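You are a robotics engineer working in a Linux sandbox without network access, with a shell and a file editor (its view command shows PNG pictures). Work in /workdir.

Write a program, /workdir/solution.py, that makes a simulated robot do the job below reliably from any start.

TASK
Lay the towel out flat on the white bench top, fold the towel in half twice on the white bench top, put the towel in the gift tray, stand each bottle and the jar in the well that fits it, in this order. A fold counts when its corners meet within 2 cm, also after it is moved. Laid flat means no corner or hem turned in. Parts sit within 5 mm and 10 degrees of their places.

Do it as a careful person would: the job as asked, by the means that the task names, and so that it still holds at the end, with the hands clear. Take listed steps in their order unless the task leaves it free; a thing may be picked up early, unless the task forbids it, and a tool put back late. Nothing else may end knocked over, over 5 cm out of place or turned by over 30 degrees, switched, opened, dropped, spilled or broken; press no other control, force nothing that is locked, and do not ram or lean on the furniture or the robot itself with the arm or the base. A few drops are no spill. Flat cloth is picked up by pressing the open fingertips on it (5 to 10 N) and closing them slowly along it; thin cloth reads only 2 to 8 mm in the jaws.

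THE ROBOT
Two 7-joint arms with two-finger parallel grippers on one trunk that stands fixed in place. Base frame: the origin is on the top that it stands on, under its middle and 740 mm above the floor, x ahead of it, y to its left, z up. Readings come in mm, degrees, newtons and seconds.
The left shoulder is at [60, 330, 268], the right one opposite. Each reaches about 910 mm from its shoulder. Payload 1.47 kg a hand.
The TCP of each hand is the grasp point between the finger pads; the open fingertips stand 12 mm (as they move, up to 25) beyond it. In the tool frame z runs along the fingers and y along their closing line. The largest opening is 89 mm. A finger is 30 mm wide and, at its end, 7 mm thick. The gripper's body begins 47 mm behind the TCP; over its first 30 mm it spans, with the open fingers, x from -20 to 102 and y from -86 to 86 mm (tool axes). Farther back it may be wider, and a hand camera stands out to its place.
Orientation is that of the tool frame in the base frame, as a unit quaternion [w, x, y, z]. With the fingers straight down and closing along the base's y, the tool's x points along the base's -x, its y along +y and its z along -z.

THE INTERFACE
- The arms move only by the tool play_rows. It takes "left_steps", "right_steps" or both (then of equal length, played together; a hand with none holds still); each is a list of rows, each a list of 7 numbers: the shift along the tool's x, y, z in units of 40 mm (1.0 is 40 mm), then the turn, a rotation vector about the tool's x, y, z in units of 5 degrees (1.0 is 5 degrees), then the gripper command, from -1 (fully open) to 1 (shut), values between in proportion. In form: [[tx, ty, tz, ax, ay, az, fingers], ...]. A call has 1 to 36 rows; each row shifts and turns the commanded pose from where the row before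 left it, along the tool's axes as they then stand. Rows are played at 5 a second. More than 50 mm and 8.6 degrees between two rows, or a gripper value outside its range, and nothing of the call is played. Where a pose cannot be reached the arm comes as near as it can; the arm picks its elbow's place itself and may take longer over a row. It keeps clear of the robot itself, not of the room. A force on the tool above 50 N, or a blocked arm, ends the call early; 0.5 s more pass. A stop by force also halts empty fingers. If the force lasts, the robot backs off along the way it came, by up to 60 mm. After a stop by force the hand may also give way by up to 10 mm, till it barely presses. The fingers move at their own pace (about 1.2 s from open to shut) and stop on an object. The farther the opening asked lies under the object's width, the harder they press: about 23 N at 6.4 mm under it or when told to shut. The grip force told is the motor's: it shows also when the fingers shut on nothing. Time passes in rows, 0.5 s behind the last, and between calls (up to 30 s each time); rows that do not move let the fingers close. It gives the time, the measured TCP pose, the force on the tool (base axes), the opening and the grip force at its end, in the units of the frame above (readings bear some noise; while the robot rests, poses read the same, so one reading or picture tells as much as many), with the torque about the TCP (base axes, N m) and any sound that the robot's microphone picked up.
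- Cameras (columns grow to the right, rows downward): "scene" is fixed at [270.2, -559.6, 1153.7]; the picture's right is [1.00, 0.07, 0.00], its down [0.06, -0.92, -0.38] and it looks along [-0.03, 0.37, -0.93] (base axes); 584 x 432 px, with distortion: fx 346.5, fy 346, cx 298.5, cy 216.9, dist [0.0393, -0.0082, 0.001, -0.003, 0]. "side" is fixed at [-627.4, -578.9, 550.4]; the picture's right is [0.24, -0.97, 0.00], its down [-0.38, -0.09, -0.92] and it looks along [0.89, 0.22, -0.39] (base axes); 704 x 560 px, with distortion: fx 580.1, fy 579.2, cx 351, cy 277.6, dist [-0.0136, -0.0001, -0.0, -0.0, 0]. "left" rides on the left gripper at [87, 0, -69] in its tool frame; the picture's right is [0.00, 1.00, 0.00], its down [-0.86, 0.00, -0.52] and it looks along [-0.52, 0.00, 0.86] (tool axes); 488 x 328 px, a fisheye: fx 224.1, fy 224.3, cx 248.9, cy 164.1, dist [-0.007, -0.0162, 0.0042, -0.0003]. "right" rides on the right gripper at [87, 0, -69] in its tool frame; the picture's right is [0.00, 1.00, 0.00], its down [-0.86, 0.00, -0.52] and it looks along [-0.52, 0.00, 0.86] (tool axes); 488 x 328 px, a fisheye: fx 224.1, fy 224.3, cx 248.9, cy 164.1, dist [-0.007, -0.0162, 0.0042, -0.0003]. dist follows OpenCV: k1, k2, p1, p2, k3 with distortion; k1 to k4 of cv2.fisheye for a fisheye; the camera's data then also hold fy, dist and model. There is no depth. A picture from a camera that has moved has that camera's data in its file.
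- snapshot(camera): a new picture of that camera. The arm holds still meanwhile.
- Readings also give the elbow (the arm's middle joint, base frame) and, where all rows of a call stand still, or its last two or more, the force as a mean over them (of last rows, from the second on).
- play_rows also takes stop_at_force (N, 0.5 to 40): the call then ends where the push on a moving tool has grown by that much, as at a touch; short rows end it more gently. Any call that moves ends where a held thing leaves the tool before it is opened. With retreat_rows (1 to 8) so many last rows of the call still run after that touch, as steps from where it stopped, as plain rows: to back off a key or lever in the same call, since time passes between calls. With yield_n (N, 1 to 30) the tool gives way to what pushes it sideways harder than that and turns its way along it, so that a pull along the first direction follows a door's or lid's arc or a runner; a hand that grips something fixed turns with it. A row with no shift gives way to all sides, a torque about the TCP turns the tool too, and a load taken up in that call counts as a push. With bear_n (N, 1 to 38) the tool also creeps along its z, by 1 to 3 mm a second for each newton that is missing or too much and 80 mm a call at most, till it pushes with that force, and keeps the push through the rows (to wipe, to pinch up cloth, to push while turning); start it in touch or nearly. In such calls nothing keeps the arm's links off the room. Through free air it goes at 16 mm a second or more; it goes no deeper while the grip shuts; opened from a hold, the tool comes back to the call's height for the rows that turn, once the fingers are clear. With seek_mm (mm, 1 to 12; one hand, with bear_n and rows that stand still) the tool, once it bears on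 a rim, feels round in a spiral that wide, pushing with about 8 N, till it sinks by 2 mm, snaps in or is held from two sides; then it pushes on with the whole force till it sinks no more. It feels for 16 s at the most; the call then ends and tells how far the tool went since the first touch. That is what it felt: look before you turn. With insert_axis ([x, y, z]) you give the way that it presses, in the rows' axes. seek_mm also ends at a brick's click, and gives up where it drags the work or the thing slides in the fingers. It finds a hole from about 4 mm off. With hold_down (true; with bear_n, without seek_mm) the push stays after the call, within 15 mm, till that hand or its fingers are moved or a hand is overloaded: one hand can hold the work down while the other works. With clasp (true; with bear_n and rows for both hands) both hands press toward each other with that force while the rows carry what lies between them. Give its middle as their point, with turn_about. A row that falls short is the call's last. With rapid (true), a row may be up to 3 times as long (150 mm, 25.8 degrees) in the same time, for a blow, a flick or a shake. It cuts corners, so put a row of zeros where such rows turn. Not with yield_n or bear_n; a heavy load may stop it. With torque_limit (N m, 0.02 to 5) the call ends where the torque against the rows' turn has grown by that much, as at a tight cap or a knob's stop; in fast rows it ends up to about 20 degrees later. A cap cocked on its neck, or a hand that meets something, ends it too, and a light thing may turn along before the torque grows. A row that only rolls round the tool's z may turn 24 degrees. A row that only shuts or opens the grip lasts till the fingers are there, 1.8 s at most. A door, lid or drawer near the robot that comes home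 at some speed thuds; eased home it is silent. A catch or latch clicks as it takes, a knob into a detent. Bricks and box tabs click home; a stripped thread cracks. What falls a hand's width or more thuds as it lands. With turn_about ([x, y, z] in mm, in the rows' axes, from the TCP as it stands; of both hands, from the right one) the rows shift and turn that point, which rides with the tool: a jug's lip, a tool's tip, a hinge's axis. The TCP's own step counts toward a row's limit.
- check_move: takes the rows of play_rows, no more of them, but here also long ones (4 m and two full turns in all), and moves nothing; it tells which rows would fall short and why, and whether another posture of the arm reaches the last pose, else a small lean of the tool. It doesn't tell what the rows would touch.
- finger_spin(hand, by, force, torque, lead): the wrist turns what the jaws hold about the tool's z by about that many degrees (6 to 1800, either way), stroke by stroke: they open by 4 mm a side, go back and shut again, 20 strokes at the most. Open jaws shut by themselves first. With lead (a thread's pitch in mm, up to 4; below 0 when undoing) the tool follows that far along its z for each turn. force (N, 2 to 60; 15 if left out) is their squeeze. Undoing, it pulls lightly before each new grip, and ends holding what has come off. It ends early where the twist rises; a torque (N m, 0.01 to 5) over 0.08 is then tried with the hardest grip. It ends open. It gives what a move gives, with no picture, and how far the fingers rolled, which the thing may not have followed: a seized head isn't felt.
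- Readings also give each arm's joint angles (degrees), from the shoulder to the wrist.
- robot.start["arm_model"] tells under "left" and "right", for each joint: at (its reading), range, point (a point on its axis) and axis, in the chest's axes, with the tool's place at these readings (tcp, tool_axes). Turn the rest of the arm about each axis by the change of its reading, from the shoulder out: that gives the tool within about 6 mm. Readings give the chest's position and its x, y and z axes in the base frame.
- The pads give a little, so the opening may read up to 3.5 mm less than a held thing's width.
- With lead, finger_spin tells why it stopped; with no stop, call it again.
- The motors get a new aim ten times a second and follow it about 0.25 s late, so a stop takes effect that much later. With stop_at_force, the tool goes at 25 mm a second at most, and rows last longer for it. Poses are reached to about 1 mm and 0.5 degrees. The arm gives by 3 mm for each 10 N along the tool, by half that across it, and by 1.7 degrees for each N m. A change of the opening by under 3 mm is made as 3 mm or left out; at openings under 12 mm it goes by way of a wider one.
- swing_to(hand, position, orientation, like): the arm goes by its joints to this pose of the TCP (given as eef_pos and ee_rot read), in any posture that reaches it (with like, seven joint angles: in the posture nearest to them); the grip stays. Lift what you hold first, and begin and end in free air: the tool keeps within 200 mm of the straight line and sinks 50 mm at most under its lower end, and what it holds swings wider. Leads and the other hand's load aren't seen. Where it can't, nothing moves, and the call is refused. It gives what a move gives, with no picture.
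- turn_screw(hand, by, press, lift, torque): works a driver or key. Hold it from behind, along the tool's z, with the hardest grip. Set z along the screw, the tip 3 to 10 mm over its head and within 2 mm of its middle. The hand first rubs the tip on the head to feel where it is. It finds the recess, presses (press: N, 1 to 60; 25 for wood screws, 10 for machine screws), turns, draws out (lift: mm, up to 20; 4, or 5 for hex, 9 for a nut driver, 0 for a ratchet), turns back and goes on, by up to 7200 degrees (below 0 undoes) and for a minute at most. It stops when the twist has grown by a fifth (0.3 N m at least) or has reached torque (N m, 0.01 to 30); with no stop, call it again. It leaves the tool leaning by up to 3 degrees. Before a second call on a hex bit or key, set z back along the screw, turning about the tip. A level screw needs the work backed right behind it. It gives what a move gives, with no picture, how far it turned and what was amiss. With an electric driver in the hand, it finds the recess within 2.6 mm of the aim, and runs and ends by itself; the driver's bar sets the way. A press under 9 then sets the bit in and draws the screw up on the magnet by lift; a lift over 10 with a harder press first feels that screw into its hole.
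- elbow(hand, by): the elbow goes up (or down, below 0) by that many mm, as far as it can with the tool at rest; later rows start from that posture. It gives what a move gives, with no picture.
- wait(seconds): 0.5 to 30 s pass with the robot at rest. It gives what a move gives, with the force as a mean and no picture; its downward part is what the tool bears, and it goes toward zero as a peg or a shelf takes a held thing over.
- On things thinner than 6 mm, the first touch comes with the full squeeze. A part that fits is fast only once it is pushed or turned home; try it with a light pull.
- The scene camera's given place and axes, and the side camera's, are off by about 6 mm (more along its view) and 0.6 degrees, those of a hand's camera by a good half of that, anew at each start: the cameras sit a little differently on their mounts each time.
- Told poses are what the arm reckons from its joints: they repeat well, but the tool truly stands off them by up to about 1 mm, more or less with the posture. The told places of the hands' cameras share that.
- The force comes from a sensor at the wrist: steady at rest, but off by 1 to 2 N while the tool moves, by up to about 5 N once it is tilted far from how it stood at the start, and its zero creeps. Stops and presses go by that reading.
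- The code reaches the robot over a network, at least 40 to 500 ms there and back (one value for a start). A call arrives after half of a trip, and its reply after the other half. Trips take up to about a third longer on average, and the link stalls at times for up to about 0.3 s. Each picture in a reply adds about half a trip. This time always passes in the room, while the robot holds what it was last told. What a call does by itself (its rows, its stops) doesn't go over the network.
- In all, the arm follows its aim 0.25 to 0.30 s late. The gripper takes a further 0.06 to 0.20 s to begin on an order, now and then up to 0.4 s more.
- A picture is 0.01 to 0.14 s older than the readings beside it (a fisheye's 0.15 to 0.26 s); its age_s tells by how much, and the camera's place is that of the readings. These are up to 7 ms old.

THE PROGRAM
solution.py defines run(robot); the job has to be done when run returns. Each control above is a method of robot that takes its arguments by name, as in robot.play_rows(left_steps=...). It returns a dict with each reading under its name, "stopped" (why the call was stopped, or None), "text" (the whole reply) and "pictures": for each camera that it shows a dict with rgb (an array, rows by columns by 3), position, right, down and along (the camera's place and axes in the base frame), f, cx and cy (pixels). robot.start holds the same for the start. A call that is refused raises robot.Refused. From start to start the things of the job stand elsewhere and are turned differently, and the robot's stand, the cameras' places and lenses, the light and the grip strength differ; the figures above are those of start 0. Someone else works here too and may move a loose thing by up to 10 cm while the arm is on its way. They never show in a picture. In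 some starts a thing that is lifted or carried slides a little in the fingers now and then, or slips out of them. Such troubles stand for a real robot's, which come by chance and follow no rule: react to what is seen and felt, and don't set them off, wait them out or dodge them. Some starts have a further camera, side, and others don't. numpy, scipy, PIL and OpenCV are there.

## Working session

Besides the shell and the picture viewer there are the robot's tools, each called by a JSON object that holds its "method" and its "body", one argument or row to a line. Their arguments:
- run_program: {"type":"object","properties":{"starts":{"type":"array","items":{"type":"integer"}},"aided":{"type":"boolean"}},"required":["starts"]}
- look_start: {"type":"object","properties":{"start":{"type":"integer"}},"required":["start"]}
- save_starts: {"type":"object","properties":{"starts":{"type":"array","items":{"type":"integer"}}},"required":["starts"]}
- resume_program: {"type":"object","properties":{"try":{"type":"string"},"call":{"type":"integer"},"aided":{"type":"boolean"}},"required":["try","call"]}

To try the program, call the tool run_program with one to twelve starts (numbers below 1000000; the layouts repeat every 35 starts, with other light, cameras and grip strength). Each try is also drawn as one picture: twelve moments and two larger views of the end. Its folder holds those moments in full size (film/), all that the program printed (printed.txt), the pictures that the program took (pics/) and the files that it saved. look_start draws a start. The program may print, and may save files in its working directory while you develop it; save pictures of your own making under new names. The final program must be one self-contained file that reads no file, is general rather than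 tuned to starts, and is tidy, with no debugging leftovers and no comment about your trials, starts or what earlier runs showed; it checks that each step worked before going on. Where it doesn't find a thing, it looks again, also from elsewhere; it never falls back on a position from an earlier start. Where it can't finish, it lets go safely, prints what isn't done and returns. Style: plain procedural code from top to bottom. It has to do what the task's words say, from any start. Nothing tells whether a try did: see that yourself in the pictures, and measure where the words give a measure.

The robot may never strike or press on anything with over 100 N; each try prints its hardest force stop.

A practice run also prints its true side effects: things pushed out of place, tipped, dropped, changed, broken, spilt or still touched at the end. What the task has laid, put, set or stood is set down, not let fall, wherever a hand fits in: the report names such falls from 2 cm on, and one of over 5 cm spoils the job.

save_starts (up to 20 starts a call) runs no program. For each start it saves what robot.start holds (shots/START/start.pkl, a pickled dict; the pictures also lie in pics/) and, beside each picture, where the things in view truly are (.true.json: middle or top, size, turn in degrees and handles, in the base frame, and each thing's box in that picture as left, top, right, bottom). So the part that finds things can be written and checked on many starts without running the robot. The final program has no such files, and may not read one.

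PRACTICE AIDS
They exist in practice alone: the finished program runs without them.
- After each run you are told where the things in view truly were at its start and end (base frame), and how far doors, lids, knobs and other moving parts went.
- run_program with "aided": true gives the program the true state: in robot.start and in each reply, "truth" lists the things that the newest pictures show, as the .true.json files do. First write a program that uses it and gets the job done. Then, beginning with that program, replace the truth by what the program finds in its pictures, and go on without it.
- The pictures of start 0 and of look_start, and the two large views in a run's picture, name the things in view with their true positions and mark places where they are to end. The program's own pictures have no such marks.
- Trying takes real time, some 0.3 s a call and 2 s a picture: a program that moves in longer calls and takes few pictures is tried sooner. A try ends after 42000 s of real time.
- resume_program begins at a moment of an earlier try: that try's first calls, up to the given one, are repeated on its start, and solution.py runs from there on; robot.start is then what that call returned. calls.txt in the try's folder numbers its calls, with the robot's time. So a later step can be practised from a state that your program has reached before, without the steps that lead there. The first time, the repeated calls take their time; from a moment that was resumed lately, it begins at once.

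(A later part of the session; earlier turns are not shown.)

```bash
cd /workdir && cat src/p7_packet.py src/p9_run.py; echo ------; cat dev/e42.py; echo -----; cat dev/res.sh dev/mk.sh tools/last.sh tools/sub.py
```

```text
# ---------------------------------------------------------------- the second fold

LEAD = (-4.0, 8.0)      # how far the upper half is laid beyond the lower, as the bend and the tray's rim draw it back
END_HELD = (67.0, -17.0)    # where the fingertips hold the strip's end, from its open corner
GATHER_GAP = 80.0
TIPS_BEYOND = 15.5      # how far the fingertips stand beyond the TCP at that opening


def in_tray(along, across, turn):
    return np.array([*to_base(known["tray"], along, across), known["tray"][2] + turn])


def jaws_at(along, across, z, tilt=0.0):
    """The right hand's pose with its shut fingertips at a point in the tray's frame, tilted to point to the right."""
    tray, lean = known["tray"], np.radians(tilt)
    return pose(to_base(tray, along, across + 25 * np.sin(lean)), z + 25 * np.cos(lean), tray[2], 0, -tilt)


def press_and_slide(frames, z):
    """Rest the right hand's open fingertips lightly on the cloth, at the height z, and slide it through these frames."""
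    way = [pose(frame, z + TIPS_BEYOND, frame[2]) for frame in frames]
    way = [p + [0, 0, 0, unwound("right", way[-1], way[-1][3]) - way[-1][3], 0, 0] for p in way]
    travel({"right": at_height(way[0], 130)}, {"right": GATHER_GAP}, 130)
    go({"right": [at_height(way[0], way[0][2] + 25)]})
    go({"right": way[:1] + way + way[-1:] * 2 + [at_height(way[-1], way[-1][2] + 20)]}, step=8)
    go({"right": [at_height(way[-1], 150)]})


def end_on_rim(along):
    """Slide the strip until its end stands up against the rim. Returns how far along the tray its middle is, or None."""
    for _ in range(5):
        outline = look_from_right(to_base(known["tray"], along + 30, RIM_INSIDE - 10), 320, TRAY_HEIGHT + 10)
        sides = outline[abs(outline[:, 1] - RIM_INSIDE - 40) < 10, 0]
        if not len(sides) or np.ptp(sides) < 100:
            return None
        along = (sides.min() + sides.max()) / 2 + 1.5
        overhang = RIM_INSIDE - np.median(outline[(abs(outline[:, 0] - along) < 20) & (outline[:, 1] < 200), 1])
        if overhang < 13:
            return along if overhang > -12 else None
        press_and_slide([in_tray(along, 300 + shift, 90) for shift in (0, overhang - 11)], 9)
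    return None


def take_end(along):
    """Close the fingers on the strip's upright end, just above the rim. True if both layers are held."""
    grip = jaws_at(along, TRAY_SIDE + 1, TRAY_HEIGHT + 3)
    travel({"right": at_height(grip, 130)}, {"right": 64}, 130)
    go({"right": [grip]}, step=20)
    play({"right": np.tile(grip, (16, 1))}, {"right": np.concatenate([np.linspace(64, 0, 11), np.zeros(5)])})
    if gap_of("right") > 3.8:
        return True
    let_go(["right"])
    return False


def landing_way(along, across, tilt):
    """The way down that lays the strip's held end at a point in the tray's frame, and the way out from under it."""
    down = [jaws_at(along, across - back, z, lean) for back, z, lean in
            ((190, 205, 0), (100, 125, 10), (45, 70, tilt), (15, 38, tilt), (0, 24, tilt))]
    out = [drawn_back(down[-1], 20, -2), drawn_back(down[-1], 45, -2)]
    return down, out + [jaws_at(along, across, 130)]


def plan_landing(along, far_end):
    """How near to the tray the strip's far end has to be drawn for the hand to reach it, and the hand's tilt there."""
    options = [(across, tilt) for across in np.arange(far_end, 345, -15) for tilt in (40, 30, 20)]
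    return max(options, key=lambda option: 20 * min(way_margin({"right": sum(landing_way(along, *option), [])}), 12)
               + option[0] + 6 * option[1])


def fold_second(along):
    """Turn the strip's right end over onto its left end. Returns the packet's rough middle, or None if that failed."""
    for _ in range(3):
        along = end_on_rim(along)
        if along is None:
            return None
        if take_end(along):
            break
    else:
        return None
    far_end, tilt = plan_landing(along, RIM_INSIDE + TOWEL_LONG - 30)
    lift = [jaws_at(along, RIM_INSIDE + 15, 70), jaws_at(along, min(RIM_INSIDE + 50, far_end - 300), 125)]
    go({"right": lift + [jaws_at(along, far_end - back, 205) for back in (315, 264, 230, 230)]}, step=25)
    towel = towel_in(picture("right"), to_base(known["tray"], along, far_end - 60), 200, 6.0)
    if towel is None or not holding(["right"]):
        return put_down(["right"])
    outline = np.column_stack(to_frame(known["tray"], towel["outline"]))
    outline = outline[outline[:, 1] > outline[:, 1].max() - 40]
    tip = outline[(outline @ [-1, 1]).argmax()] + END_HELD + LEAD
    down, out = landing_way(*tip, tilt)
    go({"right": down[:2]}, step=25)
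    go({"right": down[2:]}, step=15)
    open_over_lower_finger(["right"], 20)
    go({"right": out[:2]}, step=12)
    go({"right": out[2:]}, step=30)
    return to_base(known["tray"], tip[0], tip[1] - TOWEL_LONG / 4)


# ---------------------------------------------------------------- putting the towel in the tray
# The layers of a packet shift if it hangs. So it is drawn low over the rim by its closed corner, with all its free
# edges trailing, and is then turned in the bay. A packet's frame points to its hems; its open side is on the left.

GATHER_INSET = 44.0     # how far from both creases the packet is gathered
PACKET_TOP = 22.0       # the height to which the fingertips press the packet in the tray


def look_at_packet(point, toward, z, slack=13):
    """The frame of the twice folded towel near a point, or None if its outline is not a packet's, within a slack.

    The frame points to the end that lies in the direction toward.
    """
    for _ in range(3):
        pic = look_down(point, 330, [toward + turn for turn in (90, -90)], ["right"])[1]
        towel = towel_in(pic, point, 330, z)
        if towel is None or towel["whole"] and np.linalg.norm(towel["centre"] - point) < 40:
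            break
        point = towel["centre"]
    if towel is None:
        return None
    if to_frame(known["tray"], point)[1] < TRAY_SIDE and not tray_unmoved(pic):
        look_at_tray()
    centre, sides, _ = cv2.minAreaRect(towel["outline"].astype(np.float32))
    neat = abs(np.sort(sides) - [TOWEL_SHORT / 2 + 5, TOWEL_LONG / 2]).max() < slack and towel["area"] > 0.7 * np.prod(sides)
    return np.array([*centre, toward + wrap(2 * (long_axis(towel["outline"]) - toward)) / 2]) if neat else None


def gather(grip):
    """Press the open fingertips on several layers of cloth and close them slowly. True if all layers are held."""
    travel({"right": at_height(grip, 130)}, {"right": GATHER_GAP}, 130)
    go({"right": [at_height(grip, 60)]})
    move({"right": [grip]}, step=10)
    openings = np.concatenate([np.full(4, GATHER_GAP), np.linspace(GATHER_GAP, 0, 14), np.zeros(2)])
    play({"right": np.tile(pose_of("right"), (len(openings), 1))}, {"right": openings}, bear_n=7)
    return gap_of("right") > 11


def smooth_out():
    """Spread the fingers again, pressing lightly, which flattens what they gathered, and lift them."""
    openings = np.concatenate([np.zeros(3), np.linspace(gap_of("right"), GATHER_GAP - 4, 12), np.full(2, GATHER_GAP - 4)])
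    play({"right": np.tile(pose_of("right"), (len(openings), 1))}, {"right": openings}, bear_n=5)
    go({"right": [at_height(pose_of("right"), 150)]}, step=20)


def draw_into_tray(packet):
    """Draw the packet over the rim until it lies aslant in the bay. True if it was held to the end."""
    point = to_base(packet, GATHER_INSET - TOWEL_LONG / 4, GATHER_INSET - TOWEL_SHORT / 4 - 2)
    if not gather(pose(point, 36, unwound("right", point, packet[2] - 135))):
        smooth_out()
        return False
    held, goal = pose_of("right"), to_base(known["tray"], -48, -30)
    run, turn = np.linalg.norm(goal - held[:2]), unwound("right", goal, heading(goal - held[:2]) + 20) - held[3]
    steps = (run - 27, 35, 0.15), (run - 67, 50, 0.4), (92, 50, 0.85), (17, 30, 1), (0, 10, 1)
    go({"right": [pose(goal + left * unit(held[:2] - goal), held[2] + lift, held[3] + part * turn)
                  for left, lift, part in steps]}, step=15)
    kept = gap_of("right") > 8
    smooth_out()
    return kept


def turn_in_tray():
    """Turn the packet until its hems face the wells and slide it to the bay's middle. Returns its frame, or None."""
    packet = look_at_packet(in_tray(BAY_ALONG, 35, 0)[:2], known["tray"][2] + 55, PACKET_TOP + 8, 30)
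    if packet is None:
        return None
    goal = in_tray(BAY_ALONG, 0, 0)
    press_and_slide([packet - [0, 0, 90], goal - [0, 0, 93]], PACKET_TOP)
    for _ in range(4):
        packet = look_at_packet(goal[:2], goal[2], PACKET_TOP, 18)
        if packet is None or np.linalg.norm(packet[:2] - goal[:2]) < 2.5 and abs(packet[2] - goal[2]) < 4:
            break
        press_and_slide([packet, goal], PACKET_TOP)
    return packet


def stagger_in(pic, packet, z):
    """How far the top layer's corner lies inside the corner of a packet's outline, as a picture shows its two hems."""
    towel, insets = towel_in(pic, to_base(packet, TOWEL_LONG / 4, TOWEL_SHORT / 4), 110, z), []
    if towel is None:
        return np.inf
    outline, light = np.column_stack(to_frame(packet, towel["outline"])), np.log(balanced(pic).sum(-1) + 0.1)
    corner, depths = outline[outline.sum(1).argmax()], np.arange(0, 45, 0.5)
    for k, inward in enumerate(-np.eye(2)):
        hem = outline[(abs(corner[1 - k] - outline[:, 1 - k] - 35) < 17) & (abs(corner[k] - outline[:, k]) < 25)]
        if len(hem) < 10:
            return np.inf
        lines = hem[:, None] + depths[:, None] * inward
        profile = sample(pic, light, to_base(packet, lines[..., 0], lines[..., 1]), z).mean(0)
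        step = gaussian_filter1d(np.gradient(profile) - median_filter(np.gradient(profile), 25), 2)
        insets.append(depths[(step > 0.01) & (step == maximum_filter1d(step, 9))].max(initial=0))
    return np.hypot(*insets)


def corners_meet(packet, z):
    """Whether a packet's layers end together at its open corner, seen from close above it."""
    corner = to_base(packet, TOWEL_LONG / 4, TOWEL_SHORT / 4)
    return stagger_in(look_down(corner, 210, [packet[2] + turn for turn in (135, -45)], ["right"])[1], packet, z) < 20


def pack_towel():
    """Lay the towel flat, fold it twice and put it in the tray. True if every step came out right."""
    along = fold_first(*lay_flat())
    point = None if along is None else fold_second(along)
    for _ in range(3):
        packet = None if point is None else look_at_packet(point, known["tray"][2] + 90, 15.0)
        if packet is None or not corners_meet(packet, 22.0):
            return False
        if draw_into_tray(packet):
            packet = turn_in_tray()
            return packet is not None and corners_meet(packet, 27.0)
    return False
# ---------------------------------------------------------------- the job

def withdraw():
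    """Set down whatever the hands still hold, and park them."""
    for hand in HANDS:
        if gap_of(hand) > known["gap"][hand] + 1.2:
            move({hand: [at_height(pose_of(hand), TOUCH_Z + 8)]}, step=10, stop_at_force=4)
            set_fingers({hand: min(gap_of(hand) + 30, WIDEST)}, 4)
        move({hand: [at_height(pose_of(hand), max(pose_of(hand)[2], 170))]}, step=25)
    travel({})


def see_through(step, tries):
    """Repeat a step until it has worked, clearing the hands after any trouble. Returns what went wrong last, or None."""
    for _ in range(tries):
        try:
            if step():
                return None
            problem = "it did not come out right"
        except (Trouble, known["robot"].Refused) as trouble:
            problem = str(trouble)
            clear_hands()
    return problem


def clear_hands():
    try:
        withdraw()
    except (Trouble, known["robot"].Refused) as trouble:
        print("The hands could not be parked:", trouble)


def run(robot):
    known.clear()
    known.update(robot=robot, reading=robot.start, gap=dict.fromkeys(HANDS, WIDEST), places={}, mount={}, containers={})
    steps = [("finding the tray", survey, 2), ("folding the towel into the tray", pack_towel, 6),
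             ("standing the bottles and the jar in their wells", stand_containers, 3)]
    for k, (name, step, tries) in enumerate(steps):
        problem = see_through(step, tries)
        if problem:
            print(f"Not done: {'; '.join(later[0] for later in steps[k:])} ({problem}).")
            break
    clear_hands()
------
SKEW=0; LEANS=None
def landing_way(along, across, tilt):
    leans=LEANS or (0,10,tilt,tilt,tilt)
    down = [jaws_at(along, across - back, z, lean) for (back, z), lean in zip(((190, 205), (100, 125), (45, 70), (15, 38), (0, 24)),leans)]
    out = [drawn_back(down[-1], 20, -2), drawn_back(down[-1], 45, -2)]
    return down, out + [jaws_at(along, across, 130)]
_p=pinch
def pinch(grips,gap=PINCH_GAP,force=7):
    return _p({h:p+[0,0,0,SKEW,0,0] for h,p in grips.items()},gap,force)
_o=open_over_lower_finger
def open_over_lower_finger(hands,gap):
    picture('scene'); log('held',tcorners()); _o(hands,gap); picture('scene'); log('open',tcorners())
def two_folds():
    along=fold_first(*lay_flat()); point=fold_second(along)
    packet=look_at_packet(point, known["tray"][2] + 90, 15.0); corners_meet(packet,22.0); return packet
-----
#!/bin/bash
# res.sh rundir 'python statements' [extra dev files]
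cd /workdir; r=$1; s=$2; shift 2
{ echo "def job():"; echo "$s" | sed 's/^/    /'; echo "def run(robot):"; echo "    restore(robot,$(cat runs/$r/known.txt)); guarded(job)"; } > /tmp/var.py
dev/mk.sh src/p*.py dev/hooks.py dev/f0.py "$@" /tmp/var.py
#!/bin/bash
cd /workdir; python3 - "$@" <<'P'
import sys,ast
s='\n\n\n'.join(open(f).read().strip('\n') for f in sys.argv[1:])+'\n'
ast.parse(s); open('solution.py','w').write(s)
P
#!/bin/bash
# last.sh [cols size R]: log and pictures of the newest run (or $D)
cd /workdir; d=${D:-$(ls -td runs/* | head -1)}; grep -vE "\] (look|well|seat|take) (jar|shampoo|cond)" $d/log.txt | cut -c1-${W:-200} | sed 's/np.float64//g'; grep -E "None" $d/log.txt | grep -E "(jar|shampoo|cond)" | cut -c1-150; echo min wall $(grep -o "wall \[.*\]" $d/joints.txt | tr -d 'wal[],' | awk 'BEGIN{a=999;b=999}{if($1<a)a=$1;if($2<b)b=$2}END{print a,b}'); FLOW=1 R=${3:-260} python3 tools/obsview.py view/a.png ${1:-6} ${2:-230} top,corner $d
def sub(f,a,b):
    import glob
    f=glob.glob('/workdir/src/'+f+'*')[0] if '/' not in f else f
    s=open(f).read(); assert s.count(a)>=1,(f,a); open(f,'w').write(s.replace(a,b))
def between(f,a,b,new):
    import glob
    f=glob.glob('/workdir/src/'+f+'*')[0] if '/' not in f else f
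    s=open(f).read(); i=s.index(a); j=s.index(b,i) if b else len(s); open(f,'w').write(s[:i]+new+s[j:])
```

```bash
cd /workdir && cat src/p5_flatten.py
```

```text
# ---------------------------------------------------------------- laying the towel flat

TOUCH_Z = 28.0      # height of the TCP when the shut fingertips rest on one layer of cloth
TIP_INSET = 16.0    # how far inside a corner the middle of the jaws is set
PINCH_GAP = 46.0


def bench_margin(points, nearer=0):
    """How far these points are inside the free part of the bench: left of the tray, away from the columns and the mast."""
    along, across = to_frame(known["bench"], points)
    posts = [(SHOULDER["left"][:2], 200), (SHOULDER["right"][:2], 200), (np.zeros(2), 150)]
    return min((BENCH_SIZE[0] / 2 - abs(along)).min(), (BENCH_SIZE[1] / 2 - abs(across)).min(),
               (to_frame(known["tray"], points)[1] - TRAY_SIDE).min(),
               *(np.linalg.norm(points - post, axis=-1).min() - room + nearer for post, room in posts))


def outline_of(frame, width, depth):
    """The corners of a cloth in a frame: far left, far right, near left, near right."""
    return to_base(frame, np.array([1, 1, -1, -1]) * depth / 2, np.array([1, -1, 1, -1]) * width / 2)


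def place_for(width, depth):
    """A frame for a cloth of this size, with room round it and each half within one hand's reach."""
    if (width, depth) not in known["places"]:
        best = (-np.inf, None)
        for x, y, angle in itertools.product(range(340, 501, 20), range(-100, 301, 20), range(-45, 46, 15)):
            frame = np.array([x, y, angle], float)
            corners = outline_of(frame, width, depth)
            margin = bench_margin(corners) - 20
            for hand, own in (("left", corners[0::2]), ("right", corners[1::2])):
                radii = np.linalg.norm(own - SHOULDER[hand][:2], axis=1)
                margin = min(margin, 690 - radii.max())
            margin = min(margin, BACK_WALL - 65 - to_frame(known["bench"], corners)[0].max())
            score = min(margin, 40) - 0.3 * abs(angle - known["bench"][2]) - 0.05 * np.hypot(x - 410, y)
            best = max(best, (score, frame), key=lambda entry: entry[0])
        known["places"][width, depth] = best[1]
    return known["places"][width, depth]


def pinch(grips, gap=PINCH_GAP, force=7):
    """Press the open fingertips on the cloth at these poses and close them slowly. True if each hand has cloth."""
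    travel({hand: at_height(p, 130) for hand, p in grips.items()}, {hand: gap for hand in grips}, 130)
    go({hand: [at_height(p, 60)] for hand, p in grips.items()})
    move({hand: [p] for hand, p in grips.items()}, step=14)
    openings = np.concatenate([np.full(4, gap), np.linspace(gap, 0, 10), np.zeros(2)])
    for _ in range(3):
        stopped = play({hand: np.tile(pose_of(hand), (len(openings), 1)) for hand in grips},
                       {hand: openings for hand in grips}, bear_n=force)
        if not let_slip(stopped):
            break
        openings = np.concatenate([np.linspace(max(gap_of(hand) for hand in grips), 0, 8), np.zeros(2)])
    go({hand: [at_height(pose_of(hand), pose_of(hand)[2] + 25)] for hand in grips})
    return holding(grips)


def holding(hands):
    return all(gap_of(hand) > 1.2 for hand in hands)


def let_go(hands, gap=PINCH_GAP):
    """Open the fingers where they are and lift them clear."""
    set_fingers({hand: gap for hand in hands}, 4)
    go({hand: [at_height(pose_of(hand), pose_of(hand)[2] + 30), at_height(pose_of(hand), 150)] for hand in hands})


def put_down(hands):
    """Lower whatever cloth the hands still have onto the bench and let it go."""
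    if any(holding([hand]) for hand in hands):
        go({hand: [at_height(pose_of(hand), 100)] for hand in hands})
        move({hand: [at_height(pose_of(hand), TOUCH_Z + 8)] for hand in hands}, step=12, stop_at_force=5)
    let_go(hands)


def tip_grips(hand, corner):
    """The two poses that take a corner with one finger on the bench before its tip and one on the cloth."""
    point = corner["tip"] + TIP_INSET * direction(corner["inward"])
    return [pose(point, TOUCH_Z + 5, unwound(hand, point, corner["inward"] + turn)) for turn in (90, -90)]


def grip_margin(hand, grip):
    over_tray = to_frame(known["tray"], grip)[1] - TRAY_SIDE - 30
    return min(way_margin({hand: [grip, at_height(grip, 130)]}), over_tray)


def slant(depth, lead):
    """(distance left to go, height) along the way down that draws a hanging cloth of this depth out on the bench.

    The way is longer by lead and flat where the cloth first touches down, which keeps its lower end from turning under.
    """
    low, left = TOUCH_Z + 5, min(lead, 0.45 * lead)
    return [(depth + 10 + lead, depth + 40), (depth + 10 + left, depth + 14), (depth - 40 + left, depth - 16),
            (0.65 * (depth + min(lead, 0)), low + 0.62 * depth), (25, low + 12), (0, low)]


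def drawing_way(hand, turn):
    """The worth of the best way down for a hand that draws the hanging towel out, its yaw turned so from the cloth."""
    if (hand, turn) not in known["places"]:
        plans, usual = [], place_for(540, 200)
        for slew, shift, end in itertools.product((0, -20, 20, -40), (0, -40, -80), (310, 270, 230, 190)):
            frame = np.array([*to_base(usual, shift, SIDE[hand] * (270 - end)), usual[2] + slew])
            for lead in (110, 55, 0, -60) if bench_margin(outline_of(frame, 540, 120)) > 0 else ():
                line = [(to_base(frame, 0, SIDE[hand] * (back - 270)), z) for back, z in slant(TOWEL_DIAGONAL + 10, lead)]
                way = [pose(point, z, unwound(hand, line[-1][0], frame[2] + 90 * SIDE[hand] + turn)) for point, z in line]
                margin = min(way_margin({hand: way}), bench_margin(line[0][0]) - 30)
                plans.append((10 * min(margin, 5) + lead / 2 - abs(end - 270) / 2 + shift / 4 - abs(slew), way))
                if margin > 5:
                    break
        known["places"][hand, turn] = max(plans, key=lambda plan: plan[0])
    return known["places"][hand, turn]


def plan_one_hand(corner):
    """The best way for one hand to hang the towel from this corner and draw it out across the bench."""
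    plans = []
    for hand in HANDS:
        for grip, turn in zip(tip_grips(hand, corner), (90, -90)):
            worth, down = drawing_way(hand, turn)
            way = [at_height(grip, 200), *down]
            margin = min(grip_margin(hand, grip), way_margin({hand: way}), bench_margin(down[0][:2]) - 30)
            plans.append((10 * min(margin, 5) + worth - abs(down[0][3] - grip[3]) / 10, margin, hand, grip, way))
    return max(plans, key=lambda plan: plan[0])[1:]


def spread_with_one_hand(hand, grip, way):
    """Hang the towel from one point and draw it out. Returns where it lies then, if it was held to the end."""
    if not pinch({hand: grip}):
        return let_go([hand])
    go({hand: way[:2]})
    shake = [at_height(way[1], way[1][2] - drop) for drop in (45, 90, 45, 0, 45, 90, 45, 0, 0, 0, 0)]
    go({hand: shake}, step=49)
    go({hand: way[2:]}, step=35)
    kept = holding([hand])
    let_go([hand])
    if kept:
        drawn = way[-1][:2] - way[1][:2]
        return {"centre": way[-1][:2] - 230 * unit(drawn), "axis": heading(drawn), "held": [way[-1][:2]], "span": 0}


def side_by_side(frame, along, span, z, yaws):
    """Poses of both hands, span apart across a frame."""
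    return {hand: pose(to_base(frame, along, SIDE[hand] * span / 2), z, frame[2] + yaws[hand]) for hand in HANDS}


def joined(steps):
    return {hand: [step[hand] for step in steps] for hand in steps[0]}


def laying_way(frame, span, depth, trail, yaws, lead):
    """Both hands come down at a slant, so that the hanging cloth is drawn out toward the side trail of them."""
    return joined([side_by_side(frame, trail * (back + 11 - depth / 2), span, z, yaws) for back, z in slant(depth, lead)])


def plan_laying(start, span, size, trail, yaws):
    """The frame and the way that lay a cloth of this size (width, depth), which hangs across the frame start."""
    best, usual = (-np.inf,), place_for(*size)
    for side, slew, shift, aside in itertools.product((trail, -trail), (0, -15), range(-100, 81, 20), (0, -40, 40)):
        frame = np.array([*to_base(usual, shift, aside), usual[2] + slew])
        corners = outline_of(frame, *size)
        place = 10 * min(bench_margin(corners, 45) - 15, 0) + min(bench_margin(corners), 25) / 2 \
            - np.hypot(shift, aside) / 4 + 2 * slew + 150 * (side == trail)
        for lead in 90, 60, 45, 30, 15, 0, -30, -60, -120:
            worth = place + np.interp(lead, (-120, 15, 60, 90), (-400, 0, 70, 85))
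            if worth > best[0]:
                way = laying_way(frame, span, size[1], side, yaws, lead)
                best = max(best, (worth + 40 * min(way_margin(way), 0), frame, way), key=lambda plan: plan[0])
    _, frame, way = best
    top = (way["left"][0] + way["right"][0]) / 2
    over = joined([side_by_side(step, 0, span, top[2], yaws) for step in np.linspace(start, [*top[:2], frame[2]], 5)[1:]])
    return frame, over, way


def aloft():
    """The frame across which two hands hold the towel up to pull it taut."""
    frame = place_for(TOWEL_LONG, TOWEL_SHORT)
    return np.array([*to_base(frame, -100, 0), frame[2]])


def plan_two_hands(a, b):
    """The best way for two hands to take these corners and hold them up side by side, or None."""
    frame, plans = place_for(TOWEL_LONG, TOWEL_SHORT), []
    for corners in ({"left": a, "right": b}, {"left": b, "right": a}):
        line = heading(corners["left"]["tip"] - corners["right"]["tip"])
        if abs(wrap(line - 90)) > 105:
            continue
        turn = wrap(frame[2] + 90 - line)
        leans = {hand: wrap(corners[hand]["inward"] - line - 90 - 90 * SIDE[hand]) for hand in HANDS}
        for pair in itertools.product(*(tip_grips(hand, corners[hand]) for hand in HANDS)):
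            grips = dict(zip(HANDS, pair))
            span = np.linalg.norm(pair[0][:2] - pair[1][:2])
            middle = (pair[0][:2] + pair[1][:2]) / 2
            yaws = {hand: grips[hand][3] + turn - frame[2] + np.clip(leans[hand], -45, 45) - leans[hand]
                    for hand in HANDS}
            steps = []
            for part in (0.25, 0.5, 0.75, 1):
                here = np.array([*(middle + part * (aloft()[:2] - middle)), line - 90 + part * turn])
                steps.append(side_by_side(here, 0, span - 10, 30 + 460 * min(1, 0.15 + part), yaws))
                for hand in HANDS:
                    steps[-1][hand][3] = grips[hand][3] + part * (frame[2] + yaws[hand] - grips[hand][3])
            lift, taut = joined(steps), side_by_side(aloft(), 0, 420, 490, yaws)
            laid = max(way_margin(laying_way(frame, 410, TOWEL_SHORT, trail, yaws, 0)) for trail in (1, -1))
            margin = min(way_margin({hand: [grips[hand], *lift[hand], taut[hand]] for hand in HANDS}), laid + 60,
                         *(grip_margin(hand, grips[hand]) for hand in HANDS))
            trail = 1 if leans["left"] > leans["right"] else -1
            plans.append((min(margin, 25) + min(laid, 25) - abs(turn) / 20, margin, grips, lift, yaws, trail))
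    best = max(plans, key=lambda plan: plan[0], default=None)
    return best[2:] if best and best[1] > 0 else None


def pull_taut(frame, z, yaws):
    """Move the hands apart until the cloth between them is taut. Returns how far apart they are then."""
    def tension():
        return (force_on("right") - force_on("left"))[:2] @ direction(frame[2] + 90) / 2

    known["reading"] = known["robot"].wait(seconds=0.5)
    slack = tension()
    for _ in range(4):
        stopped = move(joined([side_by_side(frame, 0, 505, z, yaws)]), step=10, stop_at_force=2.0)
        known["reading"] = known["robot"].wait(seconds=0.5)
        if not stopped or not holding(HANDS) or tension() - slack > 0.7:
            break
    span = np.linalg.norm(pose_of("left")[:2] - pose_of("right")[:2])
    return span - 4 - 4 * max(tension() - slack, 0)


def spread_with_two_hands(grips, lift, yaws, trail):
    """Hang the towel taut between two points and lay it down. Returns where it lies, if it was held to the end."""
    if not pinch(grips):
        return put_down(HANDS)
    go(lift)
    span = pull_taut(aloft(), lift["left"][-1][2], yaws) if holding(HANDS) else 0
    if not holding(HANDS):
        return put_down(HANDS)
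    size = (TOWEL_SHORT, TOWEL_LONG) if span < 320 else (TOWEL_LONG, TOWEL_SHORT) if span < 440 else (TOWEL_DIAGONAL, 225)
    frame, over, way = plan_laying(aloft(), span, size, trail, yaws)
    if min(way_margin(over), way_margin(way)) < -5:
        return put_down(HANDS)
    go({hand: over[hand] + way[hand][:1] * 5 for hand in HANDS}, step=30)
    go(way, step=30)
    kept = holding(HANDS)
    let_go(HANDS)
    if kept:
        return {"centre": frame[:2], "axis": frame[2] + (90 if span > 320 else 0),
                "held": [way[hand][-1][:2] for hand in HANDS], "span": span}


def edge_between(a, b):
    """'long' or 'short' if two corners look like the ends of that edge of the towel, else None."""
    gap = b["tip"] - a["tip"]
    length = np.linalg.norm(gap)
    aims = [max((way @ unit(gap) * sign, run) for run, way in corner["edges"]) for corner, sign in ((a, 1), (b, -1))]
    aligned = [cosine > 0.96 for cosine, _ in aims]
    seen = sum(run for cosine, run in aims if cosine > 0.96)
    if all(aligned) or seen > 0.55 * length:
        if TOWEL_SHORT + 35 < length < TOWEL_LONG + 25:
            return "long"
        if abs(length - TOWEL_SHORT) < 35:
            return "short"
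    return None


def ranked_pairs(corners, last):
    """Pairs of corners, the most promising first."""
    pairs = []
    for a, b in itertools.combinations(corners, 2):
        edge = edge_between(a, b)
        length = np.linalg.norm(a["tip"] - b["tip"])
        worth = {"long": 3.0, "short": 1.2, None: 0.2 if length > TOWEL_LONG + 25 else 0.5 + length / 600}[edge]
        if last and last["span"] and a["held"] and b["held"]:
            worth *= 0.05
        elif last and last["span"] > TOWEL_LONG and not a["held"] and not b["held"]:
            worth *= 0.2
        pairs.append((worth * a["trust"] * b["trust"], a, b))
    return sorted(pairs, key=lambda pair: -pair[0])


def flat_corners(towel):
    """The four corners, in order round the outline, if the towel lies flat with nothing turned in; else None."""
    corners = [corner for corner in corners_of(towel) if abs(corner["angle"] - 90) < 25]
    if len(corners) != 4 or not towel["whole"]:
        return None
    tips = np.array([corner["tip"] for corner in corners])
    sides = np.linalg.norm(np.roll(tips, -1, 0) - tips, axis=1)
    wanted = np.roll([TOWEL_LONG, TOWEL_SHORT] * 2, int(sides[0] < sides[1]))
    shape = tips.astype(np.float32)
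    astray = max(abs(cv2.pointPolygonTest(shape, tuple(point), True)) for point in towel["outline"][::5])
    flat = abs(sides / wanted - 1).max() < 0.05 and astray < 12 and towel["area"] > 0.95 * TOWEL_LONG * TOWEL_SHORT
    return corners if flat else None


def fetch(towel, attempt):
    """Lift a towel whose corners cannot be taken, as in the tray, by any part and heap it on the free bench."""
    outline, goal = towel["outline"], place_for(TOWEL_LONG, TOWEL_SHORT)
    inside = towel["centre"] + np.concatenate([part * (outline[::40] - towel["centre"]) for part in (0.3, 0.6, 0.85)])
    options = []
    for hand, point in itertools.product(HANDS, inside):
        along, across = to_frame(known["tray"], point)
        off_rim = max(abs(along - BAY_ALONG) - (BAY_END - BAY_ALONG), abs(across) - RIM_INSIDE)
        grip = pose(point, TOUCH_Z + 15, bearing(hand, point) + wrap(37 * attempt) / 3)
        heap = to_base(goal, -40, 100 * SIDE[hand])
        way = [at_height(grip, 420), pose(heap, 420, grip[3]), pose(heap, 90, grip[3])]
        margin = min(way_margin({hand: [grip, *way]}), abs(off_rim) - 40 - 60 * (along > BAY_END and abs(across) < TRAY_SIDE))
        options.append((min(margin, 20) - np.linalg.norm(point - towel["centre"]) / 20, margin, hand, grip, way))
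    _, margin, hand, grip, way = max(options, key=lambda option: option[0])
    if margin < -15:
        raise Trouble("no part of the towel is within reach")
    if pinch({hand: grip}, 56):
        go({hand: way}, step=35)
    let_go([hand])


def spread_once(towel, last, attempt):
    """Take the best two corners, or else the best one, and spread the towel from them."""
    corners = corners_of(towel)
    for corner in corners:
        corner["held"] = bool(last) and any(np.linalg.norm(corner["tip"] - p) < 50 for p in last["held"])
        corner["trust"] = max(corner["likeness"], 0.35 * (corner["held"] and corner["angle"] < 135))
    for worth, a, b in ranked_pairs(corners, last)[:6]:
        plan = plan_two_hands(a, b) if worth > 0.06 else None
        if plan:
            return spread_with_two_hands(*plan)
    for corner in corners:
        corner["worth"] = corner["likeness"] * (0.3 if corner["held"] else 1) + (150 - corner["angle"]) / 600
    middle = {"tip": towel["centre"], "inward": 37.0 * attempt, "worth": 0}
    for corner in sorted(corners + [middle], key=lambda c: -c["worth"]):
        margin, *plan = plan_one_hand(corner)
        if margin > 0:
            return spread_with_one_hand(*plan)
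    return fetch(towel, attempt)


def lay_flat():
    """Spread the towel until it lies flat where both hands can fold it. Returns the plan for that fold."""
    last = None
    for attempt in range(14):
        towel = look_at_towel(last["centre"], last["axis"]) if last else look_at_towel()
        if flat_corners(towel) and plan_first_fold(towel["outline"]):
            outline = measure_towel(towel)
            plan = None if outline is None else plan_first_fold(outline)
            if plan:
                return plan
            last = None
        else:
            last = spread_once(towel, last, attempt)
    raise Trouble("the towel would not lie flat")
```

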